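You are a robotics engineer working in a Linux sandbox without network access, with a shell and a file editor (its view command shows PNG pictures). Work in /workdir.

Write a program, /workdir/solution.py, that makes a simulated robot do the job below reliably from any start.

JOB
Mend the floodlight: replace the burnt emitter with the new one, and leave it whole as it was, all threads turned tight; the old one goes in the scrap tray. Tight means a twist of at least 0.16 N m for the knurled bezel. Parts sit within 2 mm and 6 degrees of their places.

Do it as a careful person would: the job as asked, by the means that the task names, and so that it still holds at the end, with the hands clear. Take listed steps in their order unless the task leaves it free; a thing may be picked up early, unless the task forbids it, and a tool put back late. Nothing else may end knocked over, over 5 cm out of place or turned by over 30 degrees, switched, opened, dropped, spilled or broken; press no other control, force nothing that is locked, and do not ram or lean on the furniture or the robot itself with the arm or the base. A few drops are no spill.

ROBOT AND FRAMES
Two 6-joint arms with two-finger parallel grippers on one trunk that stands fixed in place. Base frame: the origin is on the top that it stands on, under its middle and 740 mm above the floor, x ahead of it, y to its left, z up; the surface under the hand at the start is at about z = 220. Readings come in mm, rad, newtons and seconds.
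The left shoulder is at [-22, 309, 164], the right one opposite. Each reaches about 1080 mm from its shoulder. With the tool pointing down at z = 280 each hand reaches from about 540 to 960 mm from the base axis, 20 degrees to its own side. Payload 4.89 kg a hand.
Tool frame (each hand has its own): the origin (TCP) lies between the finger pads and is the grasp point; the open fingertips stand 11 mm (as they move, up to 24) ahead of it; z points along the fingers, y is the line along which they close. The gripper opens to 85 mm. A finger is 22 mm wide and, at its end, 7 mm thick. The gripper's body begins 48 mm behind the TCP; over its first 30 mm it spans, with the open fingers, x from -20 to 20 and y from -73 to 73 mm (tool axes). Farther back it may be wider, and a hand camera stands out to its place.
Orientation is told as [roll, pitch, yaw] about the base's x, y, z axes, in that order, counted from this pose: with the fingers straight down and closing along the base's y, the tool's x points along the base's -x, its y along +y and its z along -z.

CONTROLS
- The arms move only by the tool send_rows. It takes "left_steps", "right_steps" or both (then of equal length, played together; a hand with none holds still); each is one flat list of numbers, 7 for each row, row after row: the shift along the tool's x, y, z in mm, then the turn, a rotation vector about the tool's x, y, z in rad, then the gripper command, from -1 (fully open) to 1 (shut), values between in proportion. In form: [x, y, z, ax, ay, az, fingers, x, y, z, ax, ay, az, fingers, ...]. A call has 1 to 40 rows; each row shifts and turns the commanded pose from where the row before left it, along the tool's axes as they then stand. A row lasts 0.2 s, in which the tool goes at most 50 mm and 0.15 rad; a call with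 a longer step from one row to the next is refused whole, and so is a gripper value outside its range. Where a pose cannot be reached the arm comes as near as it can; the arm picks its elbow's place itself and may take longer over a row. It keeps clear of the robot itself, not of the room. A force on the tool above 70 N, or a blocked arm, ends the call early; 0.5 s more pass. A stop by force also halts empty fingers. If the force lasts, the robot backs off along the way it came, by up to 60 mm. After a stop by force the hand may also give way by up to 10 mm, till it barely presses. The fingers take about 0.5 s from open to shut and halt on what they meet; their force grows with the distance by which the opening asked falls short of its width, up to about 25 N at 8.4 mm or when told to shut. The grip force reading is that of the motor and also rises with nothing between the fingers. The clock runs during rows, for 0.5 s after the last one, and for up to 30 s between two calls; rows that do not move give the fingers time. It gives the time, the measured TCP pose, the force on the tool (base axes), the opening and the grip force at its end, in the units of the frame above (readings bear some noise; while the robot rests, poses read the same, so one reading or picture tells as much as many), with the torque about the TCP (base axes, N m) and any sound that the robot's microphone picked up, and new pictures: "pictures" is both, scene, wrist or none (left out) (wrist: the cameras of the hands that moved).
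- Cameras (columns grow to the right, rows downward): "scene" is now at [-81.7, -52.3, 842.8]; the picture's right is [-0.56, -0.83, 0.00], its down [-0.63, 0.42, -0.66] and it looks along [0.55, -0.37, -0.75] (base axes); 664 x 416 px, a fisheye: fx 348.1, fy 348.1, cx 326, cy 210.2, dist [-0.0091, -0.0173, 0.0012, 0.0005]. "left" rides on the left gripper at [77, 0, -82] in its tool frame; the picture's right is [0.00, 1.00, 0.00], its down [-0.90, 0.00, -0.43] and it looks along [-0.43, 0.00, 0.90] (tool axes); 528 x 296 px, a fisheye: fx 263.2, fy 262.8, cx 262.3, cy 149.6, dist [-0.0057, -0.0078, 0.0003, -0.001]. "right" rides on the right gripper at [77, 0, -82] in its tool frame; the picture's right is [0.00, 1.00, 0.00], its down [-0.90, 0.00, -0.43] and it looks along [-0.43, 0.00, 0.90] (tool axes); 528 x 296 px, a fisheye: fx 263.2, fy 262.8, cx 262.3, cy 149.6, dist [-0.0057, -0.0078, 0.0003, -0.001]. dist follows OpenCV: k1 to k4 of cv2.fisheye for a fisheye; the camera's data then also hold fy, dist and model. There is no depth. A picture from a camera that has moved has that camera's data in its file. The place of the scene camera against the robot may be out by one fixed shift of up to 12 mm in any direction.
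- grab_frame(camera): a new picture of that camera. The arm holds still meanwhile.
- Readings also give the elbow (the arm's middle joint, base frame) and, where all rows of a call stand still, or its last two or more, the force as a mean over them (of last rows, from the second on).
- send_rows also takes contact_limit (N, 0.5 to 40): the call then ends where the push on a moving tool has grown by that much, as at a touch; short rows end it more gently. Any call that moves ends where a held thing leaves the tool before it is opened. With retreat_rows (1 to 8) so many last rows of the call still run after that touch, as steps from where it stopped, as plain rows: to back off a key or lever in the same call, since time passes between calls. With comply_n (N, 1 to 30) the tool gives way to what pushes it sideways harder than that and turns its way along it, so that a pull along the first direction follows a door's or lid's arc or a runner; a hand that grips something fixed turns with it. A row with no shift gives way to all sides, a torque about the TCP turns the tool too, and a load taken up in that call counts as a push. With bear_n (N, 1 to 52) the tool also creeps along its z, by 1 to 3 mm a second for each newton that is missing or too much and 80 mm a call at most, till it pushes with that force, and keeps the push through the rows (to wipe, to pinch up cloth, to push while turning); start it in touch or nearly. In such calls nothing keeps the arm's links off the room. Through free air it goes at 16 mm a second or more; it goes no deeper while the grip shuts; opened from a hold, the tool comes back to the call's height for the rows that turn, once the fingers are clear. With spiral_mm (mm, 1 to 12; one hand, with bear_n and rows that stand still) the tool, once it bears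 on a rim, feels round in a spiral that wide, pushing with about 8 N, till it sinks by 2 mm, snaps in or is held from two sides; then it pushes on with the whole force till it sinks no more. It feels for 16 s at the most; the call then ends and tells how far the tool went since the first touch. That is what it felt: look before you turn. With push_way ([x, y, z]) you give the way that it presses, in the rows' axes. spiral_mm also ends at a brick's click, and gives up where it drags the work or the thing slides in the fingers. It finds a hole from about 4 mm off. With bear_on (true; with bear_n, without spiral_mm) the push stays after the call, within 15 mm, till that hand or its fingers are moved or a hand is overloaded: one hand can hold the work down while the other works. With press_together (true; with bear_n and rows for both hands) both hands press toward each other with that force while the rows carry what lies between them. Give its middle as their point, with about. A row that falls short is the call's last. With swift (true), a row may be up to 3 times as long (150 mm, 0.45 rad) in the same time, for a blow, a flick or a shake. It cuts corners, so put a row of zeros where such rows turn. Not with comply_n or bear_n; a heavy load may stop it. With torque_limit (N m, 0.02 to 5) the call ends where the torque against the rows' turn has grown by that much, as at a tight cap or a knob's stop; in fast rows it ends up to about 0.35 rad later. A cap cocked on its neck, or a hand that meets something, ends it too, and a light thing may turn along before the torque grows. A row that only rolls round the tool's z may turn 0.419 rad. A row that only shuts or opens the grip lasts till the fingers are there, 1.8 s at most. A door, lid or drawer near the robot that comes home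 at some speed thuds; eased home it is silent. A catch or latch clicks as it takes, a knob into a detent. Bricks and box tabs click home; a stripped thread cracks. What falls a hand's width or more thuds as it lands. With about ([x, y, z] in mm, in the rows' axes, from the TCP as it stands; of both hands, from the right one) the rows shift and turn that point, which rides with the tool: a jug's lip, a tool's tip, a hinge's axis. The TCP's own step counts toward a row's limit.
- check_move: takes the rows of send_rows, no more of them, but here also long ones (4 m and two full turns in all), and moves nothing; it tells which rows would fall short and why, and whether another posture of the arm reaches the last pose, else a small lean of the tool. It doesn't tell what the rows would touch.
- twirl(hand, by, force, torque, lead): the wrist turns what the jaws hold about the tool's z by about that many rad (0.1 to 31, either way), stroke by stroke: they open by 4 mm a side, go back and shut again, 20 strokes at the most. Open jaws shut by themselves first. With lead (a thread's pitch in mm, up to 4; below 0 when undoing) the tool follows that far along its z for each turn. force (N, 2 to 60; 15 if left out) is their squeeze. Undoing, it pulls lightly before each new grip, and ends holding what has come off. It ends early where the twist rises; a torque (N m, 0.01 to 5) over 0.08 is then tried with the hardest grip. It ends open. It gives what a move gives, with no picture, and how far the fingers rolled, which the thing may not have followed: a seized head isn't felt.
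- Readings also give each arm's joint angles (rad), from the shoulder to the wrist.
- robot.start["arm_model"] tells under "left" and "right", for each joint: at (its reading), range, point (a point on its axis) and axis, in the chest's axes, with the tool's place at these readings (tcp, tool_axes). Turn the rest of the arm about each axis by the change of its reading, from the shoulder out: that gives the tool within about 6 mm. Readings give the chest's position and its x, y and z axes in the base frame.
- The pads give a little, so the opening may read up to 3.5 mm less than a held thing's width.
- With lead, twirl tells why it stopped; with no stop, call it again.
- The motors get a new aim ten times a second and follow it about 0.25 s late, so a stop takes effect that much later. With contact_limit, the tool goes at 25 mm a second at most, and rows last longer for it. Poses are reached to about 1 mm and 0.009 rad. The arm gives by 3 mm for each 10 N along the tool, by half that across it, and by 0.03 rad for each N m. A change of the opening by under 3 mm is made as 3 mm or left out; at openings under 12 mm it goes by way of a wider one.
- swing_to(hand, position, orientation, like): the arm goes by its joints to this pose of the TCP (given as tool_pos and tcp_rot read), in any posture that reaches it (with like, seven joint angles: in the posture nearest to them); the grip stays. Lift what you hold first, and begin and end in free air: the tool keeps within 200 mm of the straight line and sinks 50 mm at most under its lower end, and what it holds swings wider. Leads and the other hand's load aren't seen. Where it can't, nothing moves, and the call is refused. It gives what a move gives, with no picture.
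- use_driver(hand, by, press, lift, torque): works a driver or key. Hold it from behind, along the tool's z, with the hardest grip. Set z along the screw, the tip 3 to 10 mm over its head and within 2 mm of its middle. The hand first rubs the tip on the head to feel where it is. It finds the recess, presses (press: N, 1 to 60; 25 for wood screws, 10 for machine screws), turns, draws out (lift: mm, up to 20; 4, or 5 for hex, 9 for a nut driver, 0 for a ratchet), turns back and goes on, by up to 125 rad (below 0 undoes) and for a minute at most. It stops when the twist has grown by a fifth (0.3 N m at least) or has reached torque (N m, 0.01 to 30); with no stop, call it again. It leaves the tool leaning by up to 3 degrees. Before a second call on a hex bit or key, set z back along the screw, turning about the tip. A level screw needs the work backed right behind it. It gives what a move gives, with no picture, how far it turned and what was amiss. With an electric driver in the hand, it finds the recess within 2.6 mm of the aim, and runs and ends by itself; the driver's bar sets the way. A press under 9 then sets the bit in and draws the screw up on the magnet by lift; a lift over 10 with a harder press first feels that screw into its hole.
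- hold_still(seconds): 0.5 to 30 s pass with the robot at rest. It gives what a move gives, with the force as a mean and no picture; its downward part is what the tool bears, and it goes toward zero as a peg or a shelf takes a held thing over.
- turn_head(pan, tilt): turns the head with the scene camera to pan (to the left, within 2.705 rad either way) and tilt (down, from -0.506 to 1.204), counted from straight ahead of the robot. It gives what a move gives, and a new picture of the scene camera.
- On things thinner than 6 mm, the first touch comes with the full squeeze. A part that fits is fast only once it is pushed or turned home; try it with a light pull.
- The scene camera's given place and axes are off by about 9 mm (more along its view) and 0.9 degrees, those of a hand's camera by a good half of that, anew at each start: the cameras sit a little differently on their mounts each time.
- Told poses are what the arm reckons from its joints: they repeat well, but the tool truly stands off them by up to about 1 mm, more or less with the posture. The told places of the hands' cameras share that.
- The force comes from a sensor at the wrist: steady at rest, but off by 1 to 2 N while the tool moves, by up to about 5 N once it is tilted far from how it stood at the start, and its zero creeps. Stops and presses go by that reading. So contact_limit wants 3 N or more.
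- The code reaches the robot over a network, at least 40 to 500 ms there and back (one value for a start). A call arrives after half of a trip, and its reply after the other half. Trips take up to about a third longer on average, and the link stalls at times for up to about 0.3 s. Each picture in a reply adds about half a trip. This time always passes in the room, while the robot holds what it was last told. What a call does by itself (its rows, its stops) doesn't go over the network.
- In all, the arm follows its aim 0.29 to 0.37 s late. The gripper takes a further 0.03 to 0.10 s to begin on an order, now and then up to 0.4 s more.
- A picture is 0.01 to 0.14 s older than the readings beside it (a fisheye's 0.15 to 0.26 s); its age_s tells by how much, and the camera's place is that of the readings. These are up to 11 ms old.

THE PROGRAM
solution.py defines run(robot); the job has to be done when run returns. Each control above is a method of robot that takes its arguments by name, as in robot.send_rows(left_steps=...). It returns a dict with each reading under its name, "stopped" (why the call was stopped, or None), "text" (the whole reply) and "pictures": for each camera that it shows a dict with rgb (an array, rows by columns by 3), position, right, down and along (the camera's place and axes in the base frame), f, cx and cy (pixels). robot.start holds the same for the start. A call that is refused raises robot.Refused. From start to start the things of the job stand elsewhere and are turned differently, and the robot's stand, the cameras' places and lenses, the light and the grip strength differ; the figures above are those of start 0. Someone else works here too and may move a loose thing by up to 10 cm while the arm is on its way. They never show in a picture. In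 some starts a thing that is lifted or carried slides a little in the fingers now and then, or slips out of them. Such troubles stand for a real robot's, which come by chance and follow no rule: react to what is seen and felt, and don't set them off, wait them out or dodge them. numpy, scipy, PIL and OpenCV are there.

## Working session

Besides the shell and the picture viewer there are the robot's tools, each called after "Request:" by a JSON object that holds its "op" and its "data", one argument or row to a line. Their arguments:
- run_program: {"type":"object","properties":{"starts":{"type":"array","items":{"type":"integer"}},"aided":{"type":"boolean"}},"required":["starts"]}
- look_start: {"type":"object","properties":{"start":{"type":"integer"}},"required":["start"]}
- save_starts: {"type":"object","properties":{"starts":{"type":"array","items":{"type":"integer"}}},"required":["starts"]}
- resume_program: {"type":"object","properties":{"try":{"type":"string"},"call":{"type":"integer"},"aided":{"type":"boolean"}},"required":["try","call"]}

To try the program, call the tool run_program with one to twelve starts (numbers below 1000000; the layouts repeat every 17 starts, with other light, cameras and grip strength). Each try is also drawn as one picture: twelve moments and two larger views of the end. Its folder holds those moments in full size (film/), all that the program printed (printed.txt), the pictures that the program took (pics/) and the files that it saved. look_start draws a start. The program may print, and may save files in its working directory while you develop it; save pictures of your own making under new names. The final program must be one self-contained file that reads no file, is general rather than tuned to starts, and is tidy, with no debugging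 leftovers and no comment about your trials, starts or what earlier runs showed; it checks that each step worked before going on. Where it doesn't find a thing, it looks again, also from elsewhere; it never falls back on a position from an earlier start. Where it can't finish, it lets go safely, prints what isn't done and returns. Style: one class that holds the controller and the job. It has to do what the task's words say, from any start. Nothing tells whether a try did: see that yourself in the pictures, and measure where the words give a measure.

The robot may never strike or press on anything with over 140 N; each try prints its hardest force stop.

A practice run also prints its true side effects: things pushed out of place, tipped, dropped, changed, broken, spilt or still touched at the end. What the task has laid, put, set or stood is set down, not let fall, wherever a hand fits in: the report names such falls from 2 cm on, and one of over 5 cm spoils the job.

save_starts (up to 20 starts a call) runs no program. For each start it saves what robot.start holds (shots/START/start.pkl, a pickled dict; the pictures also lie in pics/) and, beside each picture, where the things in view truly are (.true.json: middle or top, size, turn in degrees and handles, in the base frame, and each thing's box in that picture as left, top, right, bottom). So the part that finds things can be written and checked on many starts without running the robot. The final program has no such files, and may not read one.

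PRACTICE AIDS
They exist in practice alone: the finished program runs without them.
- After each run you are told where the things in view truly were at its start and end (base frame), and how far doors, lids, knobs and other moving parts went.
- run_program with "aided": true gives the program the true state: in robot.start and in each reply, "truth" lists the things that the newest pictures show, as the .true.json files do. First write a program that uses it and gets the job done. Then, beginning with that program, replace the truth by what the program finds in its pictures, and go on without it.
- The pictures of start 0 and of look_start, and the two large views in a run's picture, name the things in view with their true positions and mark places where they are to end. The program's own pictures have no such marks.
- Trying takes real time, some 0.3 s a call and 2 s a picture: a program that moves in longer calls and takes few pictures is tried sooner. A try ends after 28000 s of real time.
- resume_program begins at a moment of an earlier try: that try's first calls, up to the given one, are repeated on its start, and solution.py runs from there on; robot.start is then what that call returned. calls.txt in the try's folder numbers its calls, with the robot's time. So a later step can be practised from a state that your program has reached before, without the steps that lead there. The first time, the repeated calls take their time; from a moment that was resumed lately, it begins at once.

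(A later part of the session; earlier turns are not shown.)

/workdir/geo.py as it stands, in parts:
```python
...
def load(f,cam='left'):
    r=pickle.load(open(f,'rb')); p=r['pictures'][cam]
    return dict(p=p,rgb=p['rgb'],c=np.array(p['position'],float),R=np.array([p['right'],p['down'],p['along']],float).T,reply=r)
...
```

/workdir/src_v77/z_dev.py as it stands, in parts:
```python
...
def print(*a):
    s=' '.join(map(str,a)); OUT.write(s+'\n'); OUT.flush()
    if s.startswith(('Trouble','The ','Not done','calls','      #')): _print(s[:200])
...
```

```bash
cd /workdir; cat src/e_motion.py; cat exp.py; cat mkx.py; cat t17.py; cat build.sh; cat src/z_dev.py
```

```text
# ---------------------------------------------------------------------------- the robot

YAWS = np.arange(-3.7, 1.25, 0.35)  # those of the left tool that keep its wrist off its ends
STILL = [[0.0] * 6]
WORK_LOOSE = [[0, 0, push, 0, 0, turn] for push, turn in
              [(2, 0), (2, 0), (0, 0), (0, 0.06), (0, -0.06), (0, -0.06), (0, 0.06), (-4, 0), (0, 0)]]
RUB = [[shift, 0, 0, 0, 0, 0.04 * shift] for shift in (0, 0, 0, 1, -1, -1, 1, 0, 0)]
TRAVEL_HEIGHT = 98.0  # of the hand's lowest point, which takes it over the floodlight
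HOVER_HEIGHT = 110.0  # of a part's underside before it goes on the housing
MOUTHS = {NEW: 78.0, LENS: 84.5, BEZEL: 83.5}  # where a part bears that misses its way in
CLUTTER_HEIGHT = 30.0
GAP = 15.0  # how much wider than a part the fingers open
UPRIGHT = 0.6  # the greatest tilt of a part that is taken from above
RIM_OPENING = 43.0  # sets both fingertips on the bezel's rim
STUB_OPENING = 15.0  # sets them on the lens plate, beside the emitter's stub
THREAD_LEAD = 1.5 / (2 * np.pi)
TIGHT = 0.45  # N m at the wrist, which also bears the friction under the fingertips' press


class FloodlightRepair:
    """The controller of the arms and the job that it does with them.

    A step that goes wrong raises RuntimeError; it is then begun anew from what the camera sees.
    """

    def __init__(self, robot):
        self.robot = robot
        self.reading = robot.start
        self.grip = -1.0
        self.mount = np.eye(4)  # the hand camera's true pose against its told one
        self.held = None  # the part in the fingers
        self.hold = None  # its pose in the tool's frame
        self.poses = {}  # where each part was seen last
        self.stack = {part: part.seat for part in (BURNT, LENS, BEZEL)}  # heights on the housing
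        self.emitter_turn = 0.0  # how the emitter was turned on the housing
        self.tray = None
        self.clutter = np.zeros(BENCH.shape[:2], bool)
        self.free_yaws = None  # the housing's place, and the span of tool yaws free over it
        self.rim_level = None  # the TCP's height with the fingertips on the tight bezel

    # ------------------------------------------------------------------------ moving

    def tool(self, hand="left"):
        turn = Rotation.from_euler("xyz", self.reading[hand + "_tcp_rot"]).as_rotvec()
        return rigid(self.reading[hand + "_tool_pos"], turn) @ DOWN

    def yaw(self):
        return tool_numbers(self.tool())[5]

    def opening(self):
        return self.reading["left_width"]

    def holds_upright(self):
        return tilt_of(DOWN @ self.hold) < 0.2

    def arm_base(self, hand):
        return np.add(self.robot.start["arm_model"][hand]["point"][0], self.reading["chest position"])

    def steps(self, rows):
        return [float(value) for row in rows for value in (*row, self.grip)]

    def send(self, rows, **options):
        """Plays rows with the left hand, and tells why they were stopped, if they were."""
        self.reading = self.robot.send_rows(left_steps=self.steps(rows), **options)
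        stopped = self.reading["stopped"]
        if self.held and (self.opening() < 0.5 * self.held.width or "left the tool" in (stopped or "")):
            part, self.held = self.held, None
            self.poses[part] = self.tool() @ self.hold
            raise RuntimeError(f"the {part.name} slipped out of the fingers")
        return stopped

    def follow(self, goals, step=35.0, **options):
        """Moves through the poses. With a contact_limit it tells whether a touch ended that."""
        poses = [self.tool()]
        for goal in goals:
            if np.abs(tool_numbers(goal) - tool_numbers(poses[-1])).max() > 0.02:
                poses += between(poses[-1], goal, min(step, 20.0) if self.held else step, 0.13)
        for first in range(1, len(poses), 38):
            stopped = self.send(rows_through([self.tool()] + poses[first:first + 38]) + 2 * STILL, **options)
            if "left the tool" in (stopped or ""):  # something that the fingers only touched
                return self.follow(goals, step, **options)
            if stopped and "contact_limit" in options:
                return True
            if stopped:
                raise RuntimeError(f"the arm was stopped ({stopped})")
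        if np.linalg.norm((self.tool() - goals[-1])[:3, 3]) > 6:
            raise RuntimeError("the arm fell short of a pose")
        return False

    def close_in(self, goal, gaps):
        """Comes down along the fingers to the last gap before the goal; tells of a touch.

        Each stop scatters a little, so each stage takes back less of the miss than the one before.
        """
        for stage, gap in enumerate(gaps):
            miss = tool_numbers(self.tool()) - tool_numbers(backed(goal, -(inverse(goal) @ self.tool())[2, 3]))
            aim = tool_from(tool_numbers(backed(goal, gap)) + miss * stage / (stage + 1.5))
            if self.follow([aim], step=5.0, contact_limit=5):
                return True
        return False

    def touch_down(self, goal):
        """Goes down gently till the hand's load bears; tells how high over the goal that was."""
        depth = self.tool()[2, 3] - goal[2, 3] + 10
        if not self.follow([raised(self.tool(), -depth)], step=0.8, contact_limit=3.5):
            raise RuntimeError("nothing bears where something should")
        return self.tool()[2, 3] - goal[2, 3]

    def set_opening(self, opening):
        if abs(self.grip - (1 - 2 * opening / 85)) > 0.01:
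            self.grip = 1 - 2 * opening / 85
            self.send(STILL)

    def rise(self):
        """Takes the hand up to travel and sets it upright; a leaning one draws back the way it came."""
        up = self.lifted(backed(self.tool(), 45 * (tilt_of(self.tool() @ DOWN) > 0.2)))
        self.follow([up, self.lifted(levelled(up))])

    def park_right_arm(self):
        """Folds the right arm away behind its base, with its shoulder turned from the bench."""
        x, y, _, _, _, yaw = tool_numbers(self.tool())
        self.follow([hand_at(x, y, 380, yaw), hand_at(330, 150, 380, yaw)])
        base, start = self.arm_base("right"), self.tool("right")
        bearing = np.arctan2(start[1, 3] - base[1], start[0, 3] - base[0])
        goals = [raised(start, max(400 - start[2, 3], 0))]
        for angle in np.linspace(bearing, 3.0, 32):
            goals.append(hand_at(base[0] + 270 * np.cos(angle), base[1] + 270 * np.sin(angle), 450,
                                 angle - bearing + yaw_of(start @ DOWN)))
        poses = [start]
        for goal in goals:
            count = int(np.linalg.norm((goal - poses[-1])[:3, 3]) / 40) + 1
            poses += [rigid(place, turn_of(goal))
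                      for place in np.linspace(poses[-1][:3, 3], goal[:3, 3], count + 1)[1:]]
        for first in range(1, len(poses), 40):
            rows = rows_through([self.tool("right")] + poses[first:first + 40])
            self.reading = self.robot.send_rows(right_steps=self.steps(rows))
            if self.reading["stopped"]:
                raise RuntimeError("the right arm was stopped")

    # ------------------------------------------------------------------------ planning

    def lifted(self, tool):
        """The tool pose, raised if need be so that the hand and its load can travel."""
        points = hand_points(self.opening())
        if self.held:
            points = np.vstack([points, apply(self.hold, body_points(self.held))])
        return raised(tool, max(TRAVEL_HEIGHT - apply(tool, points)[:, 2].min(), 0))

    def obstacles(self, spared):
        """What stands on the bench, as rows of x, y, radius and height."""
        rows = [(0, 0, 60, 900)] + [(*self.arm_base(hand)[:2], 85, 260) for hand in ("left", "right")]
        clutter = self.clutter.copy()
        if self.tray is not None:
            clutter &= ~over_tray(self.tray, BENCH, 10)
            rows += [(x, y, 4, z) for x, y, z in apply(self.tray, TRAY_SHAPE.edges[::3, :3])]
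        for part, pose in self.poses.items():
            if part is HOUSING and not (spared in self.poses and apart(self.poses[spared], pose) < 35):
                rows += [(*pose[:2, 3], 44, 42), (*pose[:2, 3], 30, 92)]
            if part is self.held or part in self.stack:
                continue
            middle = middle_of(part, pose)
            if part in (spared, HOUSING):
                clutter &= ~around(middle, part.radius + 8)
            else:
                rows.append((*middle[:2], part.radius + 3, apply(pose, body_points(part))[:, 2].max()))
        cells = BENCH[::4, ::4][clutter[::4, ::4]]
        return np.vstack([rows, np.column_stack([cells, np.tile((4, CLUTTER_HEIGHT), (len(cells), 1))])])

    def room(self, tool, opening, obstacles):
        """How far the hand there stays from things, the leaflets and the cabinet, up to 15 mm."""
        points = apply(tool, hand_points(opening))
        if tilt_of(tool @ DOWN) > UPRIGHT:
            points = np.vstack([points, wrist_points(tool, self.arm_base("left"))])
        reach = np.linalg.norm(points[:, :2] - tool[:2, 3], axis=1).max() + 15
        near = obstacles[(np.linalg.norm(obstacles[:, :2] - tool[:2, 3], axis=1) < obstacles[:, 2] + reach)
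                         & (obstacles[:, 3] > points[:, 2].min() - 15)]
        beside = np.linalg.norm(points[:, None, :2] - near[:, :2], axis=2) - near[:, 2]
        things = np.maximum(beside, points[:, 2:] - near[:, 3]).min(initial=15)
        leaflets = (0.58 * points[:, 2] - 0.81 * (points[:, 0] - 350)).min()
        return min(things, leaflets, points[:, 1].min() - BENCH[0, 0, 1], 15 + 8 * points[:, 2].min())

    def reachable(self, goals):
        poses = [self.tool()]
        for goal in goals:
            poses += between(poses[-1], goal, 120, 0.45)
        reply = self.robot.check_move(left_steps=self.steps(rows_through(poses)[:40]))
        return not any("short" in key for key in reply)

    def route(self, poses):
        """A way over the bench to the first pose, from which the arm reaches the others, or None."""
        up, over = self.lifted(self.tool()), self.lifted(levelled(poses[0]))
        down = [over, self.lifted(poses[0]), poses[0]]
        open_air = [tool_from([235, np.clip(y, -200, 100), max(z, 140), 0, 0, yaw])
                    for _, y, z, _, _, yaw in map(tool_numbers, (up, over))]
        for way in ([up, *down], [up, *open_air, *down]):
            if self.reachable(way + poses[1:]):
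                return way
        return None

    def go_to_best(self, options):
        """Of (cost, poses) options, goes to the start of the cheapest in reach, and gives its poses."""
        for _, poses in sorted(options, key=lambda option: option[0])[:60]:
            way = self.route(poses)
            if way:
                self.follow(way)
                return poses
        raise RuntimeError("the place is out of reach")

    def housing_yaws(self):
        """The ends of the widest span of yaws through which the tool can turn on the housing."""
        housing = self.poses[HOUSING]
        if self.free_yaws is None or apart(self.free_yaws[0], housing) > 10:
            free = [self.route([hand_at(*housing[:2, 3], z, yaw) for z in (145, 85)]) is not None
                    for yaw in YAWS]
            spans, count = ndimage.label(free)
            if not count:
                raise RuntimeError("the floodlight is out of reach")
            widest = YAWS[spans == 1 + np.bincount(spans)[1:].argmax()]
            self.free_yaws = housing, (widest[0], widest[-1])
        return self.free_yaws[1]


def rel():
    return (TRUTH['knurled bezel']['yaw']-TRUTH['floodlight housing']['yaw']+180)%360-180
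def sweep(j,step,n,press,stop=0.45,yaw=None):
    z=j.press_rim(yaw if yaw is not None else (1.1 if step>0 else -3),press); o=[]; r0=rel(); y0=j.yaw()
    for k in range(n):
        j.turn_rim(step,0.15,press); t=j.reading['left_wrist_torque'][2]-z
        o.append(f"{100*t:.0f}")
        if abs(t)>stop: break
    j.lift_off(); j.rise(); j.look()
    _print('sweep',step,press,'from',r0,'to',rel(),':',*o); _print(_truth())
    return (r0-rel())%360
def stroke(j,ang,press=28,yaw=1.2):
    j.press_rim(yaw,press); r0=rel(); f=j.turn_rim(ang,0.25,press,comply_n=2); j.lift_off(); j.rise(); j.look()
    return (r0-rel())%360
def probe(j):
    j.rim_level=110.0; tot=0
    for k in range(3): tot+=stroke(j,4.9)
    tot+=stroke(j,np.radians(1030-tot)); _print('before',tot)
    tot+=sweep(j,0.07,60,45,0.45); _print('total',tot)

def push(j,dx,n):
    j.rise(); j.set_opening(0); h=j.poses[HOUSING]; g=hand_at(*h[:2,3],83+24,-1.0)@rigid((dx,0,0))
    j.follow([raised(g,30),raised(g,8)]); j.touch_down(g); z0=j.tool()[2,3]
    j.send(10*STILL,bear_n=n); _print('push',z0,j.tool()[2,3],j.reading['left_force'],j.reading.get('sound'),[l for l in j.reading['text'].split('\n') if 'heard' in l])
    j.lift_off(); j.rise()

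def close(j,name):
    j.persist(j.put_on,LENS); j.persist(j.put_on,BEZEL); _print(name,_truth()); probe(j)
def opn(j):
    j.stack[BEZEL]=56.0; j.persist(j.take_off,BEZEL); j.persist(j.take_off,LENS)




def wiggle(j,n,press=45):
    z=j.press_rim(-1.0,press); o=[]
    for k in range(n):
        j.turn_rim(0.08*(1 if k%2 else -1),0.15,press); o.append(f"{100*(j.reading['left_wrist_torque'][2]-z):.0f}")
    j.lift_off(); j.rise(); j.look(); _print('wiggle',rel(),*o)
def still(j,name):
    j.rise(); j.set_opening(85); h=j.poses[HOUSING]; j.follow([hand_at(*h[:2,3],125,-1.0)@rigid((-35,0,0))]); j.follow([hand_at(*h[:2,3],75,-1.0)@rigid((-50,0,0))]) if 0 else None
    ims=[]
    for k in range(8): j.robot.hold_still(seconds=0.7); ims.append(j.robot.grab_frame(camera='left')['pictures']['left']['rgb'])
    np.save(name+'.npy',np.array(ims))
def pushlens(j,n):
    j.rise(); j.set_opening(13); h=j.poses[HOUSING]; g=hand_at(*h[:2,3],83+24,-1.0)
    j.follow([raised(g,30),raised(g,8)]); j.touch_down(g); z0=j.tool()[2,3]
    j.send(10*STILL,bear_n=n); _print('push',z0,j.tool()[2,3],j.reading['left_force'],j.reading.get('sound'))
    j.lift_off(); j.rise()


def drag(j,row,name):
    j.rise(); j.set_opening(15); h=j.poses[HOUSING]; g=hand_at(*h[:2,3],83+24,-1.0)
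    j.follow([raised(g,30),raised(g,8)]); j.touch_down(g)
    j.send(2*STILL+4*[list(np.array(row)/4)]+2*STILL,bear_n=4)
    j.lift_off(); j.rise(); still(j,name); _print(name,_truth()); wiggle(j,6)
def still(j,name):
    j.rise(); j.set_opening(85); h=j.poses[HOUSING]; j.follow([hand_at(*h[:2,3],125,-1.0)@rigid((-35,0,0))])
    np.save(name+'.npy',j.look() and LOG[-1]['picture']['rgb'])


def tumble(j,part,name,place,pitch,z=110,yaw=-1.57):
    j.persist(j.fetch,part,False); j.rise()
    try: j.go_to_best([(0,[hand_at(*place,z,yaw,pitch)])]); j.let_go()
    except RuntimeError as e: _print(e)
    j.set_opening(85); j.robot.hold_still(seconds=1.5); j.rise()
    j.poses[part]=standing(*place,0); j.views_of(place,1,160); t=TRUTH[name]; _print('dropped',t['centre'],t['tilt']); return t['tilt']
def experiment(j):
    j.persist(j.locate,NEW); j.persist(j.take_off,LENS); j.persist(j.scrap)
    for k in range(5):
        if tumble(j,NEW,'emitter',(230,130),1.5+0.1*k,125+15*k)>100: break
    _print(j.persist(j.put_on,NEW),_truth())
# usage: mkx.py run logindex  -> solution.py = src + dev harness + state + exp.py
import sys,pickle,glob,numpy as np,subprocess
L=pickle.load(open(f'runs/{sys.argv[1]}/log.pkl','rb')); e=L[int(sys.argv[2])-1]
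print('call',e['call'],e['tag'],list(e['poses']),e['stack'],e['held'],e['opening'])
code=''.join(open(f).read() for f in sorted(glob.glob('src/[a-g]_*.py'))+['src/z_dev.py'])
ls=lambda a:None if a is None else np.asarray(a).tolist()
code+=f'''
def restore(robot):
    r=Spy(robot); j=FloodlightRepair(r); r.job=j
    P={{p.name:p for p in SHAPES}}
    j.mount=np.array({ls(e['mount'])})
    j.poses={{P[k]:np.array(v) for k,v in { {k:ls(v) for k,v in e['poses'].items()} }.items()}}
    j.stack={{P[k]:v for k,v in { {k:float(v) for k,v in e['stack'].items()} }.items()}}
    j.grip=max(-1,1-2*{e['opening']}/85)
    r.start=dict(robot.start); r.start.setdefault('arm_model',{pickle.load(open(sorted(glob.glob('shots/*/start.pkl'))[0],'rb'))['arm_model']!r})
    j.reading=r.send_rows(left_steps=j.steps(STILL))
    return j
def run(robot):
    j=restore(robot)
    try: experiment(j)
    finally: pickle.dump(LOG,open('log.pkl','wb'))
'''+open('exp.py').read()
open('solution.py','w').write(code); subprocess.run('python3 -m py_compile solution.py',shell=True)
import pickle,glob,sys,numpy as np
for d in sorted(glob.glob('runs/05[124]_start*')):
    try: L=pickle.load(open(d+'/log.pkl','rb'))
    except Exception as e: print(d,e); continue
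    rows=[]
    for e in L:
        T={t['name']:t for t in e['truth']}
        if 'knurled bezel' in T and 'floodlight housing' in T:
            b,h=T['knurled bezel'],T['floodlight housing']
            if np.hypot(b['centre'][0]-h['centre'][0],b['centre'][1]-h['centre'][1])<3 and not e['held']:
                rows.append((e['tag'].split('/')[-1],'emitter' in T and T['emitter']['centre'][2]>60,round((b['yaw']-h['yaw']+180)%360-180),b['centre'][2]))
    out=[];last=None
    for r in rows:
        if r[1:]!=last: out.append(f"{'*' if r[1] else ''}{r[2]}@{r[3]}")
        last=r[1:]
    print(d[5:],' '.join(out))
print(L[-1]['truth'])
#!/bin/bash
cd /workdir; cat src/[a-g]_*.py > solution.py
[ "$1" = dev ] && cat src/z_dev.py >> solution.py
python3 -m py_compile solution.py && wc -l solution.py


# ---- development harness
import pickle, sys, time, traceback
np.set_printoptions(suppress=True, linewidth=200, precision=1)
LOG=[]; NOTES=[]; _print=print; OUT=open('full.txt','w')
def print(*a):
    s=' '.join(map(str,a)); OUT.write(s+'\n'); OUT.flush()
    if s.startswith(('Trouble','The ','Not done','calls','      #')): _print(s[:200])
TRUTH={}
def _fmt(x):
    if isinstance(x,Part): return x.name
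    if isinstance(x,np.ndarray) and x.shape==(4,4): return f"<{x[:3,3].round(1)} y{np.degrees(yaw_of(x)):.1f} t{np.degrees(tilt_of(x)):.1f}>"
    if isinstance(x,float): return f"{x:.2f}"
    if isinstance(x,View): return 'view'
    if isinstance(x,(list,tuple)): return f"[{len(x)}]" if len(x)>3 or any(isinstance(q,(View,np.ndarray,tuple)) for q in x) else str(np.round(x,2))
    return str(x)
def _truth():
    return ' '.join(f"{n[:3]}{[int(c) for c in TRUTH[n]['centre']]}{TRUTH[n]['yaw']:.0f}/{TRUTH[n]['tilt']}".replace(', ',',') for n in ('floodlight housing','knurled bezel','lens plate','burnt emitter','emitter') if n in TRUTH)
class Spy:
    def __init__(s,r): s.r=r; s.start=r.start; s.Refused=r.Refused; s.n=0; s.checks=0
    def __getattr__(s,k):
        def f(**kw):
            r=getattr(s.r,k)(**kw); s.n+=1
            if k=='check_move': s.checks+=1
            if k=='grab_frame':
                j=s.job
                for t in r.get('truth',[]): TRUTH[t['name']]=t
                names=[f.name for f in traceback.extract_stack() if f.name not in('f','w','look','persist','run','<module>')][-3:]
                LOG.append(dict(tag='/'.join(names),call=s.n,picture=r['pictures']['left'],tool=j.tool(),opening=j.opening(),truth=r.get('truth',[]),mount=j.mount,held=j.held and j.held.name,hold=j.hold,poses={p.name:q for p,q in j.poses.items()},stack={p.name:q for p,q in j.stack.items()},tray=j.tray))
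            if k=='send_rows' and ('heard' in r['text'] or (r['stopped'] and 'as was asked' not in r['stopped'] and 'torque' not in r['stopped'] and not ('left the tool' in r['stopped'] and not s.job.held))): print(f"      #{s.n} {r['clock']:.0f}s",r['stopped'],r.get('sound'),[l for l in r['text'].split('\n') if 'heard' in l],np.round(r['left_tool_pos']))
            return r
        return f
def _wrap(name,after=None):
    g=getattr(FloodlightRepair,name)
    def w(self,*a,**k):
        try: r=g(self,*a,**k)
        except RuntimeError as e:
            print(f"#{self.robot.n} {name}({', '.join(map(_fmt,a))}) !! {e} | {_truth() if name=='locate' else ''}"); raise
        print(f"#{self.robot.n} p{len(LOG)} {self.reading['clock']:.0f}s {name}({', '.join(map(_fmt,a))}) -> {_fmt(r)} {after(self) if after else ''}")
        return r
    setattr(FloodlightRepair,name,w)
_st=lambda j:f"{j.tool()[:3,3]} F{j.reading['left_force']} T{j.reading['left_wrist_torque'][2]} w{j.opening()}"
for n in ('take','seat','set_aside','stand','housing_yaws_','unscrew','screw_down','scrap','locate_tray','survey'):
    if hasattr(FloodlightRepair,n): _wrap(n)
_wrap('find_floodlight',lambda j:f"{_fmt(j.poses[HOUSING])} mount {j.mount[:3,3]} {np.degrees(turn_of(j.mount))}")
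_wrap('locate',lambda j:_truth())
_wrap('housing_in',lambda j:_fmt(j.poses[HOUSING]))
_wrap('gauge',lambda j:_fmt(DOWN@j.hold))
_wrap('look_past_load',lambda j:_fmt(DOWN@j.hold))
for n in ('touch_down','press_rim','ease_up','close_on'): _wrap(n,_st)
_wrap('turn_rim',lambda j:_st(j)+f" rise {j.bezel_rise():.2f} yaw {j.yaw():.2f}")
_sg=stub_is_gone
def stub_is_gone(*a):
    r=_sg(*a); print('stub_is_gone',r,_truth()); return r
def run(robot):
    r=Spy(robot); j=FloodlightRepair(r); r.job=j
    try: j.run()
    finally:
        print('calls',r.n,'checks',r.checks,'pics',len(LOG),_truth())
        pickle.dump(LOG,open('log.pkl','wb'))
```

```bash
cd /workdir; sed -i "s#runs/05\[124\]_start\*#runs/'+sys.argv[1]+'_start*#" t17.py; python3 t17.py 077 | head -6; ls runs | tail -8; for s in 31 32 34 33; do echo == $s; grep -n "turn_rim\|press_rim\|touch_down\|The " runs/077_start$s/full.txt | tail -32 | cut -c1-170; tail -1 runs/077_start$s/calls.txt; tail -1 runs/077_start$s/full.txt; done
```

```text
077_start30 0@72.0 45@72.0 -35@73.0 -114@74.0 166@75.0 3@76.0 *4@76.0 *83@75.0 *164@74.0 *-116@73.0 *-41@71.0 *-86@71.0
077_start31 0@72.0 46@72.0 -34@73.0 -114@74.0 169@75.0 10@76.0 *-2@76.0 *76@75.0 *152@74.0 *-129@73.0 *-9@72.0
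077_start32 0@72.0 45@72.0 -35@73.0 -114@74.0 167@75.0 9@76.0 *16@76.0 *95@75.0 *174@74.0 *-106@73.0 *15@72.0
077_start33 0@72.0 46@72.0 -34@73.0 -114@74.0 165@75.0 9@76.0 *-4@76.0 *75@75.0 *155@74.0 *-124@73.0 *-45@71.0 *-97@71.0
077_start34 0@72.0 45@72.0 -34@73.0 -113@74.0 169@75.0 11@76.0 *-11@76.0 *69@75.0 *149@74.0 *-133@73.0 *-26@71.0
077_start35 0@72.0 46@72.0 -33@73.0 -114@74.0 169@75.0 6@76.0 *-12@76.0 *66@75.0 *146@74.0 *-135@73.0 *-56@71.0 *-107@71.0
075_start26
076_start26
077_start30
077_start31
077_start32
077_start33
077_start34
077_start35
== 31
13:#90 p19 132s press_rim(-3.70, 28) -> 0.01 [ 200.1 -194.2  110.2] F[-2.4, 6.5, 28.5] T0.01 w44.5
14:#91 p19 139s turn_rim(-4.90, 0.26, 28) -> False [ 197.9 -194.3  111.4] F[0.0, -2.2, 30.1] T-0.06 w44.5 rise 2.53 yaw 1.19
16:#99 p20 156s press_rim(-3.70, 28) -> 0.00 [ 199.2 -193.8  111.7] F[-3.5, 5.8, 27.6] T0.03 w43.9
17:#100 p20 164s turn_rim(-4.90, 0.26, 28) -> False [ 197.1 -193.3  112.7] F[0.6, 0.0, 28.4] T-0.04 w43.9 rise 4.03 yaw 1.20
19:#108 p21 181s press_rim(-3.70, 28) -> 0.02 [ 199.4 -193.3  112.9] F[-3.0, 4.5, 27.4] T0.0 w43.7
20:#109 p21 186s turn_rim(-4.90, 0.26, 28) -> True [ 197.8 -192.2  113.8] F[-0.5, 0.0, 3.0] T0.01 w42.4 rise 4.89 yaw -0.22
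28:#133 p25 221s touch_down(<[ 293.9 -262.4   28. ] y24.4 t179.4>) -> 0.09 [ 293.5 -261.6   28.1] F[-0.2, 0.5, 1.4] T-0.01 w59.5
36:#156 p30 249s touch_down(<[ 200.5 -193.8   95.5] y-132.1 t179.5>) -> 0.20 [ 200.6 -193.9   95.7] F[0.1, 0.3, 0.7] T-0.01 w47.6
40:#165 p32 261s touch_down(<[ 200.2 -192.1   95.6] y-147.8 t179.7>) -> -0.30 [ 200.1 -192.1   95.3] F[0.1, 0.5, 1.1] T-0.01 w47.6
44:#174 p34 274s touch_down(<[ 200.3 -195.1   95.3] y-11.6 t179.9>) -> 0.30 [ 200.  -195.4   95.6] F[0.0, 0.4, 1.0] T-0.01 w47.6
50:#189 p37 298s touch_down(<[ 295.3 -119.2   23.4] y-19.2 t177.1>) -> 4.53 [ 294.7 -119.5   27.9] F[-0.2, -0.1, 1.4] T0.0 w47.6
61:#224 p44 350s touch_down(<[ 270.6 -403.8   32.9] y36.8 t179.8>) -> -0.03 [ 271.2 -404.5   32.9] F[-0.3, -0.1, 1.1] T-0.02 w8.1
71:#257 p50 396s touch_down(<[ 206.  -191.9  111.5] y-165.1 t179.6>) -> 0.01 [ 206.1 -191.4  111.5] F[0.3, 0.0, 1.3] T-0.02 w8.1
75:#263 p51 407s touch_down(<[ 198.6 -194.7  103. ] y155.2 t179.7>) -> -0.50 [ 198.5 -195.4  102.5] F[-0.5, 0.3, 1.2] T-0.01 w8.1
85:#295 p57 451s touch_down(<[ 202.4 -186.3  107.5] y104.1 t179.4>) -> 0.10 [ 202.9 -186.3  107.6] F[-0.3, 0.6, 1.5] T0.0 w47.6
89:#301 p58 463s touch_down(<[ 200.8 -194.2   95.7] y81.2 t179.4>) -> -0.26 [ 201.4 -193.7   95.4] F[-0.3, 0.6, 1.4] T-0.01 w47.6
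99:#333 p64 508s touch_down(<[ 202.2 -200.9  111.4] y53.1 t179.6>) -> -0.04 [ 201.9 -201.3  111.4] F[-0.1, 0.2, 1.8] T0.0 w60.1
103:#339 p65 522s touch_down(<[ 200.1 -193.1   87.9] y-50.8 t179.7>) -> 0.59 [ 199.5 -192.9   88.5] F[-0.3, 1.5, 1.0] T-0.02 w60.1
109:#362 p70 549s press_rim(1.20, 28) -> 0.00 [ 201.1 -193.9  113.3] F[0.8, 6.3, 27.8] T-0.03 w44.5
110:#363 p70 556s turn_rim(4.90, 0.15, 28) -> False [ 199.5 -191.8  112.2] F[1.6, 0.5, 28.1] T0.01 w44.7 rise 3.29 yaw -3.70
112:#371 p71 573s press_rim(1.20, 28) -> 0.00 [ 200.8 -193.7  112.3] F[-1.9, 6.4, 28.0] T0.0 w44.5
113:#372 p71 580s turn_rim(4.90, 0.15, 28) -> False [ 199.1 -192.6  110.9] F[2.3, -1.5, 26.5] T0.01 w44.7 rise 2.29 yaw -3.70
115:#380 p72 597s press_rim(1.20, 28) -> 0.00 [ 200.5 -194.7  111.2] F[-1.1, 3.4, 28.1] T0.0 w44.5
116:#381 p72 606s turn_rim(4.90, 0.15, 28) -> False [ 200.4 -191.7  110. ] F[2.6, -1.8, 26.1] T0.05 w44.5 rise 1.19 yaw -3.70
118:#389 p73 624s press_rim(1.20, 28) -> -0.01 [ 200.6 -194.4  110.1] F[-0.9, 4.5, 27.8] T-0.05 w44.5
119:#390 p73 631s turn_rim(4.90, 0.15, 28) -> True [ 198.7 -190.6  109.4] F[0.0, 0.2, 3.0] T-0.02 w42.9 rise 0.26 yaw -3.00
122:#398 p74 642s touch_down(<[ 198.8 -194.2  107.5] y0.0 t180.0>) -> -0.68 [ 198.9 -194.1  106.8] F[-0.6, 0.6, 1.4] T0.01 w14.8
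124:#407 p75 661s press_rim(1.20, 45) -> 0.00 [ 200.3 -195.2  108.4] F[-0.8, 10.4, 47.0] T-0.01 w46.0
125:#408 p75 662s turn_rim(0.05, 0.05, 45) -> False [ 200.1 -195.9  108.4] F[-4.1, 5.9, 44.9] T0.43 w46.0 rise -0.11 yaw 1.17
126:#409 p75 662s turn_rim(0.03, 0.05, 45) -> False [ 199.4 -196.1  108.5] F[-4.5, 3.8, 44.0] T0.49 w46.0 rise -0.12 yaw 1.14
127:The bezel took 0.49 N m.
128:The floodlight is mended.
412 666.9 s send_rows
calls 412 checks 79 pics 75 flo[198,-194,39]-75/0 knu[198,-194,72]-84/0 len[198,-194,78]-75/0 bur[271,-404,12]-72/0 emi[198,-195,77]-75/0
== 32
13:#90 p19 126s press_rim(-3.70, 28) -> 0.01 [ 158.6 -121.6  110.1] F[-2.7, 5.1, 27.4] T0.04 w45.1
14:#91 p19 132s turn_rim(-4.90, 0.26, 28) -> False [ 162.5 -121.8  110.9] F[2.3, 5.0, 26.9] T-0.06 w46.4 rise 2.83 yaw 1.19
16:#99 p20 149s press_rim(-3.70, 28) -> 0.03 [ 159.1 -121.1  111.1] F[-5.5, 5.6, 27.5] T0.06 w45.6
17:#100 p20 156s turn_rim(-4.90, 0.26, 28) -> False [ 163.9 -122.4  111.9] F[1.4, 3.7, 29.6] T-0.07 w46.8 rise 3.83 yaw 1.20
19:#108 p21 173s press_rim(-3.70, 28) -> 0.01 [ 158.8 -121.7  112.4] F[-3.0, 4.3, 27.4] T0.06 w45.6
20:#109 p21 178s turn_rim(-4.90, 0.26, 28) -> True [ 161.  -123.9  114. ] F[0.7, -0.5, 2.5] T0.03 w42.8 rise 4.79 yaw -0.23
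28:#133 p25 214s touch_down(<[ 277.4 -120.1   28.1] y-117.9 t179.2>) -> 0.02 [ 277.9 -119.4   28.1] F[0.1, -0.4, 1.1] T0.02 w59.2
36:#155 p30 239s touch_down(<[ 158.  -120.7   95.8] y111.0 t179.5>) -> 0.20 [ 158.2 -120.8   96. ] F[1.1, 0.2, 0.9] T0.02 w47.2
42:#170 p33 264s touch_down(<[221.8  58.8  23.3] y45.9 t179.1>) -> 0.62 [222.   60.1  23.9] F[1.1, -0.2, 1.0] T0.02 w47.7
53:#205 p40 311s touch_down(<[ 224.6 -298.4   33.2] y3.8 t179.7>) -> -0.16 [ 224.4 -298.3   33. ] F[-0.3, -0.4, 1.1] T0.02 w8.0
67:#264 p54 413s touch_down(<[ 157.4 -129.   107.1] y-77.1 t179.6>) -> 0.70 [ 157.9 -129.2  107.8] F[1.1, 1.0, 1.5] T0.04 w8.0
71:#270 p55 422s touch_down(<[ 160.7 -121.9   99.4] y-55.0 t179.7>) -> 6.34 [ 161.  -121.9  105.7] F[0.2, 0.8, -0.7] T0.01 w8.0
72:#274 p55 431s touch_down(<[ 157.6 -129.3  107.9] y-55.0 t179.7>) -> -0.16 [ 157.4 -130.2  107.7] F[1.1, -0.2, 0.5] T0.0 w8.0
76:#280 p56 442s touch_down(<[ 160.7 -122.    99.2] y-5.7 t179.5>) -> -0.44 [ 160.9 -122.2   98.8] F[0.5, 1.2, 0.8] T0.02 w8.0
86:#312 p62 486s touch_down(<[ 154.8 -127.7  107.8] y-63.8 t179.2>) -> -0.26 [ 154.8 -127.9  107.5] F[0.7, 0.3, 1.4] T0.04 w47.7
90:#318 p63 498s touch_down(<[ 158.4 -120.7   95.4] y-75.8 t179.0>) -> 0.16 [ 158.2 -121.    95.6] F[0.7, -0.1, 1.1] T0.01 w47.7
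100:#350 p69 541s touch_down(<[ 154.2 -127.4  111.1] y171.7 t178.5>) -> -0.20 [ 154.8 -127.2  110.9] F[0.3, 0.1, 0.9] T0.03 w60.1
104:#356 p70 555s touch_down(<[ 158.1 -120.5   87.4] y178.7 t178.2>) -> 0.50 [ 158.5 -120.    87.9] F[-0.1, 0.2, 1.0] T-0.03 w60.1
110:#379 p75 587s press_rim(1.20, 28) -> -0.01 [ 160.4 -119.7  113. ] F[-0.3, 6.5, 27.8] T0.01 w45.6
111:#380 p75 595s turn_rim(4.90, 0.15, 28) -> False [ 158.7 -121.   112.2] F[-0.6, 2.4, 28.4] T0.02 w45.1 rise 3.39 yaw -3.70
113:#388 p76 612s press_rim(1.20, 28) -> 0.00 [ 160.4 -119.1  112. ] F[0.7, 5.0, 27.6] T-0.02 w45.1
114:#389 p76 619s turn_rim(4.90, 0.15, 28) -> False [ 157.9 -121.5  110.8] F[-2.3, 1.8, 29.3] T0.03 w46.0 rise 2.39 yaw -3.70
116:#397 p77 636s press_rim(1.20, 28) -> 0.01 [ 160.1 -119.1  110.8] F[-0.4, 5.6, 27.6] T-0.03 w45.1
117:#398 p77 646s turn_rim(4.90, 0.15, 28) -> False [ 157.3 -122.9  109.7] F[-1.9, 2.4, 28.1] T0.03 w45.6 rise 1.19 yaw -3.70
119:#406 p78 663s press_rim(1.20, 28) -> 0.02 [ 160.8 -119.2  109.9] F[0.3, 5.8, 27.6] T-0.04 w45.1
120:#407 p78 670s turn_rim(4.90, 0.15, 28) -> True [ 158.9 -122.7  109.5] F[-0.3, 1.0, 3.1] T-0.07 w42.4 rise 0.47 yaw -2.95
123:#415 p79 680s touch_down(<[ 160.  -119.3  107.5] y0.0 t180.0>) -> -0.58 [ 159.9 -119.9  106.9] F[0.4, -0.2, 1.2] T0.0 w15.1
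125:#424 p80 698s press_rim(1.20, 45) -> 0.00 [ 161.7 -119.6  108.2] F[1.3, 10.3, 45.1] T-0.05 w47.2
126:#425 p80 699s turn_rim(0.05, 0.05, 45) -> False [ 161.1 -120.3  108.4] F[-1.5, 5.5, 43.5] T0.44 w47.2 rise 0.09 yaw 1.16
127:#426 p80 700s turn_rim(0.03, 0.05, 45) -> False [ 160.7 -120.7  108.2] F[-0.9, 4.8, 45.5] T0.48 w47.7 rise 0.09 yaw 1.14
128:The bezel took 0.48 N m.
129:The floodlight is mended.
429 703.8 s send_rows
calls 429 checks 87 pics 80 flo[161,-121,39]-24/0 knu[161,-121,72]-9/0 len[161,-121,78]-25/0 bur[226,-300,12]-24/0 emi[162,-121,77]-24/0
== 34
11:#82 p18 111s turn_rim(-4.90, 0.26, 28) -> False [ 128.5 -207.5  110.2] F[-0.7, -0.7, 26.9] T-0.03 w46.4 rise 1.33 yaw 1.19
13:#91 p19 129s press_rim(-3.70, 28) -> 0.02 [ 123.5 -208.9  110.6] F[-2.4, 2.5, 27.3] T0.03 w45.1
14:#92 p19 136s turn_rim(-4.90, 0.26, 28) -> False [ 128.2 -207.4  111.5] F[-1.9, 1.4, 26.6] T-0.04 w46.4 rise 2.63 yaw 1.19
16:#100 p20 154s press_rim(-3.70, 28) -> 0.01 [ 123.6 -208.6  112.1] F[-1.0, 3.4, 28.0] T-0.04 w44.5
17:#101 p20 159s turn_rim(-4.90, 0.26, 28) -> False [ 126.1 -206.9  112.8] F[-2.1, 1.7, 28.4] T-0.07 w46.1 rise 4.13 yaw 1.20
19:#109 p21 176s press_rim(-3.70, 28) -> 0.02 [ 123.9 -209.4  113. ] F[-1.7, 2.9, 27.8] T-0.04 w44.8
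20:#110 p21 180s turn_rim(-4.90, 0.26, 28) -> True [ 126.8 -210.   114.6] F[-0.1, -0.1, 3.8] T0.01 w42.4 rise 4.70 yaw -0.17
28:#134 p25 215s touch_down(<[ 242.  -210.9   27.5] y-138.6 t179.0>) -> 0.65 [ 242.1 -211.1   28.1] F[-0.1, -0.3, 0.4] T0.0 w59.2
36:#156 p30 240s touch_down(<[ 122.7 -208.2   95.4] y-11.4 t178.8>) -> 0.10 [ 122.5 -207.9   95.5] F[-0.3, -0.1, 0.5] T0.03 w47.7
40:#165 p32 253s touch_down(<[ 122.6 -206.    95.6] y41.3 t179.2>) -> -0.20 [ 122.4 -205.9   95.4] F[-0.2, -0.4, 0.4] T0.01 w48.0
44:#174 p34 266s touch_down(<[ 122.3 -209.8   95.8] y1.4 t179.0>) -> -0.10 [ 122.8 -210.1   95.7] F[0.0, -0.3, 0.4] T-0.01 w47.7
50:#189 p37 291s touch_down(<[ 205.1 -117.9   23.4] y-117.9 t178.7>) -> 0.91 [ 205.1 -118.9   24.3] F[-0.6, -0.3, 0.8] T0.0 w47.7
61:#224 p44 342s touch_down(<[ 284.5 -392.2   32.8] y-59.0 t179.2>) -> -0.84 [ 284.5 -392.6   32. ] F[-0.3, -0.4, 1.0] T0.03 w8.0
71:#257 p50 394s touch_down(<[ 117.8 -211.7  111.9] y139.2 t179.2>) -> 0.68 [ 117.6 -211.6  112.6] F[-0.5, -0.4, 0.5] T0.01 w8.0
75:#263 p51 405s touch_down(<[ 125.4 -208.9  104.1] y-161.9 t179.4>) -> -0.56 [ 125.2 -209.   103.5] F[-0.1, -0.6, 0.7] T0.01 w8.0
85:#295 p57 450s touch_down(<[ 128.5 -201.6  107.5] y-82.9 t179.4>) -> 0.02 [ 128.5 -201.6  107.5] F[-0.2, -0.6, 0.4] T0.03 w48.0
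89:#301 p58 461s touch_down(<[ 124.3 -208.3   95.4] y33.4 t179.4>) -> 0.18 [ 124.5 -208.3   95.6] F[-0.3, 0.0, 0.2] T0.03 w48.0
99:#333 p64 504s touch_down(<[ 131.4 -204.8  111.8] y-139.4 t179.8>) -> 0.43 [ 131.4 -204.8  112.2] F[-0.2, -0.7, 0.5] T0.02 w59.2
103:#339 p65 519s touch_down(<[ 123.6 -206.9   88.7] y143.2 t179.5>) -> 0.54 [ 123.6 -206.6   89.2] F[0.1, -0.4, 0.1] T0.0 w59.2
109:#362 p70 547s press_rim(1.20, 28) -> 0.01 [ 123.2 -207.9  113.8] F[-0.2, 6.3, 28.7] T0.01 w45.1
110:#363 p70 554s turn_rim(4.90, 0.15, 28) -> False [ 124.2 -208.7  112.4] F[-2.3, 0.0, 29.8] T0.04 w46.1 rise 3.49 yaw -3.70
112:#371 p71 572s press_rim(1.20, 28) -> 0.03 [ 122.7 -207.6  112.4] F[0.0, 5.9, 29.1] T0.03 w46.1
113:#372 p71 580s turn_rim(4.90, 0.15, 28) -> False [ 125.1 -207.3  111. ] F[1.2, -0.5, 27.5] T0.02 w46.1 rise 2.09 yaw -3.70
115:#380 p72 597s press_rim(1.20, 28) -> 0.03 [ 122.5 -206.8  111.3] F[0.0, 6.1, 28.7] T0.05 w45.6
116:#381 p72 605s turn_rim(4.90, 0.15, 28) -> False [ 123.6 -207.7  110.4] F[-2.6, -2.3, 27.7] T0.06 w45.1 rise 0.99 yaw -3.70
118:#389 p73 622s press_rim(1.20, 28) -> 0.02 [ 123.3 -207.2  110.4] F[-0.1, 4.3, 29.3] T0.06 w45.6
119:#390 p73 629s turn_rim(4.90, 0.15, 28) -> True [ 124.4 -207.2  110.3] F[0.8, -1.3, 1.9] T0.01 w41.9 rise 0.20 yaw -3.22
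122:#398 p74 640s touch_down(<[ 121.8 -206.8  107.5] y0.0 t180.0>) -> -0.18 [ 121.5 -206.5  107.3] F[-0.1, -0.2, 0.4] T0.01 w15.2
124:#407 p75 659s press_rim(1.20, 45) -> 0.01 [ 123.9 -207.7  108.6] F[0.0, 8.7, 44.9] T0.0 w47.7
125:#408 p75 660s turn_rim(0.05, 0.05, 45) -> False [ 123.  -208.1  108.4] F[-1.9, 5.6, 45.0] T0.48 w48.3 rise -0.21 yaw 1.17
126:The bezel took 0.47 N m.
127:The floodlight is mended.
411 664.7 s send_rows
calls 411 checks 79 pics 75 flo[124,-207,39]-72/0 knu[124,-207,71]-98/0 len[124,-207,78]-72/0 bur[285,-393,12]-70/0 emi[124,-207,77]-72/0
== 33
20:#110 p21 226s turn_rim(-4.90, 0.26, 28) -> True [ 180.2 -166.2  114.4] F[-1.4, 0.1, 4.3] T0.01 w42.3 rise 4.70 yaw -0.18
28:#134 p25 270s touch_down(<[ 293.2 -208.8   28.5] y-101.3 t179.1>) -> 0.62 [ 293.  -208.3   29.1] F[0.1, 0.2, 0.1] T0.02 w59.9
36:#156 p30 305s touch_down(<[ 182.2 -169.9   95. ] y-73.2 t179.7>) -> -0.20 [ 182.5 -170.    94.8] F[0.0, 0.1, 0.0] T0.0 w47.6
40:#165 p32 321s touch_down(<[ 182.9 -168.2   96. ] y-48.6 t179.5>) -> 0.10 [ 182.7 -168.4   96.1] F[0.3, 0.1, 0.2] T0.01 w47.6
44:#174 p34 337s touch_down(<[ 182.3 -170.7   95.5] y-27.8 t179.6>) -> -0.10 [ 182.2 -170.4   95.4] F[0.6, 0.7, 0.2] T0.01 w47.6
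48:#183 p36 353s touch_down(<[ 182.6 -168.3   96.1] y168.6 t179.9>) -> 0.00 [ 182.6 -168.6   96.1] F[-0.3, 0.4, 0.7] T0.01 w47.6
54:#198 p39 384s touch_down(<[ 293.  -118.3   22.6] y-124.0 t179.2>) -> 0.09 [ 292.8 -118.4   22.7] F[0.0, 0.5, 0.4] T0.02 w47.6
65:#233 p46 447s touch_down(<[ 231.9 -398.2   32.9] y140.8 t179.5>) -> -0.21 [ 232.4 -397.7   32.7] F[0.2, -0.2, 0.6] T0.02 w8.1
83:#300 p60 585s touch_down(<[ 189.3 -177.9  107.1] y101.9 t179.9>) -> 0.63 [ 189.2 -178.2  107.7] F[0.1, 0.3, -0.1] T0.02 w8.1
87:#306 p61 599s touch_down(<[ 184.8 -171.1   99.2] y19.7 t179.8>) -> -0.38 [ 185.1 -171.2   98.8] F[0.1, -0.3, 0.2] T0.01 w8.1
97:#338 p67 655s touch_down(<[ 183.4 -163.1  107.2] y38.3 t177.3>) -> 4.59 [ 183.4 -162.8  111.8] F[0.6, -0.4, -0.1] T0.02 w47.6
101:#344 p68 669s touch_down(<[ 184.1 -171.3   99.6] y104.7 t179.8>) -> -0.52 [ 183.8 -171.1   99.1] F[0.6, 0.0, 0.0] T0.02 w47.6
111:#376 p74 725s touch_down(<[ 185.1 -178.8  111.3] y119.9 t178.7>) -> 0.29 [ 185.1 -178.6  111.6] F[0.8, 0.0, 0.5] T0.02 w59.6
115:#382 p75 742s touch_down(<[ 183.2 -171.1   87.9] y137.8 t178.7>) -> 0.62 [ 183.7 -170.6   88.5] F[1.4, 1.0, -0.5] T0.03 w59.6
121:#405 p80 782s press_rim(1.20, 28) -> 0.02 [ 185.9 -171.7  113.3] F[-0.1, 5.8, 28.0] T-0.04 w45.9
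122:#406 p80 790s turn_rim(4.90, 0.15, 28) -> False [ 184.9 -168.8  112. ] F[4.2, -1.1, 27.8] T0.06 w45.9 rise 3.49 yaw -3.70
124:#414 p81 810s press_rim(1.20, 28) -> 0.01 [ 184.7 -172.5  112.1] F[-1.3, 4.2, 27.7] T-0.03 w45.9
125:#415 p81 818s turn_rim(4.90, 0.15, 28) -> False [ 186.1 -168.5  110.6] F[3.7, -4.7, 27.0] T0.06 w46.5 rise 2.29 yaw -3.69
127:#423 p82 837s press_rim(1.20, 28) -> 0.02 [ 184.1 -171.8  111.1] F[-0.1, 5.3, 27.9] T-0.02 w45.1
128:#424 p82 845s turn_rim(4.90, 0.15, 28) -> False [ 184.9 -168.4  109.7] F[3.7, -3.1, 29.1] T0.05 w46.5 rise 1.29 yaw -3.70
130:#432 p83 865s press_rim(1.20, 28) -> 0.02 [ 183.8 -171.4  110. ] F[-1.0, 3.3, 27.9] T-0.01 w45.6
131:#433 p83 874s turn_rim(4.90, 0.15, 28) -> False [ 184.6 -167.2  108.6] F[3.7, -4.6, 26.6] T0.07 w46.5 rise 0.19 yaw -3.70
133:#441 p84 894s press_rim(1.20, 28) -> 0.01 [ 183.5 -170.7  108.8] F[-0.1, 6.0, 28.2] T-0.02 w45.1
134:#442 p84 896s turn_rim(4.90, 0.15, 28) -> True [ 181.9 -171.2  109.2] F[-0.6, 0.2, 2.9] T-0.03 w42.3 rise -0.05 yaw 0.34
137:#450 p85 910s touch_down(<[ 182.8 -170.4  107.5] y0.0 t180.0>) -> -0.28 [ 182.7 -170.4  107.2] F[0.8, 0.1, 0.3] T0.01 w15.7
139:#459 p86 926s press_rim(1.20, 45) -> 0.03 [ 184.1 -171.7  107.8] F[0.0, 7.0, 46.0] T-0.01 w47.9
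140:#460 p86 928s turn_rim(0.05, 0.05, 45) -> False [ 183.9 -171.8  107.8] F[-1.0, 6.7, 45.2] T0.29 w47.6 rise -0.51 yaw 1.16
141:#461 p86 929s turn_rim(0.03, 0.05, 45) -> False [ 184.2 -172.1  107.9] F[-1.1, 5.6, 45.6] T0.36 w47.6 rise -0.52 yaw 1.14
142:#462 p86 930s turn_rim(0.03, 0.05, 45) -> False [ 184.  -172.2  107.9] F[0.3, 5.2, 43.4] T0.41 w47.3 rise -0.52 yaw 1.11
143:#463 p86 932s turn_rim(0.03, 0.05, 45) -> False [ 184.  -172.6  108.1] F[-1.0, 5.5, 44.8] T0.49 w47.6 rise -0.53 yaw 1.09
144:The bezel took 0.46 N m.
145:The floodlight is mended.
466 936.9 s send_rows
calls 466 checks 89 pics 86 flo[182,-170,39]-147/0 knu[182,-170,71]116/0 len[181,-170,77]-147/0 bur[232,-398,12]-142/0 emi[182,-169,76]-147/0
```

```bash
cd /workdir; cat > t18.py <<'E'
import pickle,glob,sys,numpy as np
for d in sorted(glob.glob('runs/'+sys.argv[1]+'_start*')):
    try: L=pickle.load(open(d+'/log.pkl','rb'))
    except Exception as e: continue
    out=[];last=None;T={}
    for e in L:
        T.update({t['name']:t for t in e['truth']})
        if 'floodlight housing' not in T: continue
        h=T['floodlight housing']
        s=''
        for n,c in (('burnt emitter','b'),('emitter','e'),('lens plate','l'),('knurled bezel','k')):
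            if n in T and np.hypot(*np.subtract(T[n]['centre'][:2],h['centre'][:2]))<3 and T[n]['centre'][2]<80:
                s+=f"{c}{T[n]['centre'][2]:.0f}"+(f"({round((T[n]['yaw']-h['yaw']+180)%360-180)})" if c=='k' else '')
        if s!=last: out.append(s or '-')
        last=s
    print(d[5:],' '.join(out))
print(L[-1]['truth'])
E
python3 t18.py 077; cat runs/077_start31/printed.txt | tail; ls runs/077_start31
```

```text
077_start30 l78k72(0) b77l78k72(0) b77l78k72(45) b77l78k73(-35) b77l78k74(-114) b77l78k75(166) b77l78k76(3) b77l78 b76l77 b76 - e77 e77l78 e77l78k76(4) e77l78k75(83) e77l78k74(164) e77l78k73(-116) e77l78k71(-41) e77l77k71(-86)
077_start31 b77l78k72(0) b77l78k72(46) b77l78k73(-34) b77l78k74(-114) b77l78k75(169) b77l78k76(10) b77l78 b76l77 - b76l77 - b77l77 - b76l77 b77 - e77 e77l78 e77l78k76(-2) e77l78k75(76) e77l78k74(152) e77l78k73(-129) e77l78k72(-9)
077_start32 b77l78k72(0) b77l78k72(45) b77l78k73(-35) b77l78k74(-114) b77l78k75(167) b77l78k76(9) b77l78 b76l77 - b76l77 b76 - e77 e77l78 e77l78k76(16) e77l78k75(95) e77l78k74(174) e77l78k73(-106) e77l78k72(15)
077_start33 b77l78k72(0) b77l78k72(46) b77l78k73(-34) b77l78k74(-114) b77l78k75(165) b77l78k76(9) b77l78 b76l77 - b76l77 - b77l77 - b76l77 - b76l78 b76 - e77 e77l78 e77l78k76(-4) e77l78k75(75) e77l78k74(155) e77l78k73(-124) e77l78k71(-45) e76l77k71(-97)
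077_start34 l78k72(0) b77l78k72(0) b77l78k72(45) b77l78k73(-34) b77l78k74(-113) b77l78k75(169) b77l78k76(11) b77l78 b76l77 - b76l77 - b76l77 - b76l77 b77 - e77 e77l78 e77l78k76(-11) e77l78k75(69) e77l78k74(149) e77l78k73(-133) e77l78k71(-26)
077_start35 l78k72(0) b77l78k72(0) b77l78k72(46) b77l78k73(-33) b77l78k74(-114) b77l78k75(169) b77l78k76(6) b77l78 b76l77 - b76l77 b76 - e77 e77l78 e77l78k76(-12) e77l78k75(66) e77l78k74(146) e77l78k73(-135) e77l78k71(-56) e76l77k71(-107)
[{'name': 'floodlight housing', 'centre': [231.0, -240.0, 39.0], 'size': [66.0, 58.0, 78.0], 'yaw': -95.0, 'tilt': 0, 'foot_top_z': [0.0, 78.0]}, {'name': 'emitter', 'centre': [232.0, -240.0, 76.0], 'size': [46.0, 46.0, 15.0], 'yaw': -95.0, 'tilt': 0, 'foot_top_z': [69.0, 84.0]}, {'name': 'lens plate', 'centre': [232.0, -240.0, 77.0], 'size': [48.0, 48.0, 11.0], 'yaw': -94.0, 'tilt': 0, 'foot_top_z': [72.0, 83.0]}, {'name': 'knurled bezel', 'centre': [231.0, -240.0, 71.0], 'size': [60.0, 60.0, 32.0], 'yaw': 158.0, 'tilt': 0, 'foot_top_z': [55.0, 87.0]}, {'name': 'burnt emitter', 'centre': [223.0, -390.0, 12.0], 'size': [46.0, 46.0, 15.0], 'yaw': -113.0, 'tilt': 0, 'foot_top_z': [4.0, 19.0]}, {'name': 'flood scrap', 'top': [220.0, -392.0, 4.0], 'size': [124.0, 94.0], 'yaw': -83.0}, {'name': 'scrap tray', 'centre': [220.0, -392.0, 14.0], 'size': [130.0, 100.0, 28.0], 'yaw': -83.0, 'tilt': 0, 'foot_top_z': [0.0, 28.0]}, {'name': 'leaflet', 'centre': [465.0, -163.0, 133.0], 'size': [420.0, 193.0, 265.0], 'yaw': -90.0, 'tilt': 0, 'foot_top_z': [0.0, 265.0]}, {'name': 'ribbed block', 'centre': [248.0, -30.0, 8.0], 'size': [60.0, 60.0, 16.0], 'yaw': -90.0, 'tilt': 0, 'foot_top_z': [0.0, 16.0]}, {'name': 'ribbed block', 'centre': [138.0, -30.0, 8.0], 'size': [60.0, 60.0, 16.0], 'yaw': -90.0, 'tilt': 0, 'foot_top_z':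 [0.0, 16.0]}, {'name': 'white keypad', 'centre': [28.0, -105.0, 8.0], 'size': [42.0, 88.0, 16.0], 'yaw': -89.0, 'tilt': 0, 'foot_top_z': [0.0, 16.0]}]
The bezel took 0.49 N m.
The floodlight is mended.
calls 412 checks 79 pics 75 flo[198,-194,39]-75/0 knu[198,-194,72]-84/0 len[198,-194,78]-75/0 bur[271,-404,12]-72/0 emi[198,-195,77]-75/0
calls.txt
film
film.png
full.txt
log.pkl
pics
printed.txt
solution.py
```

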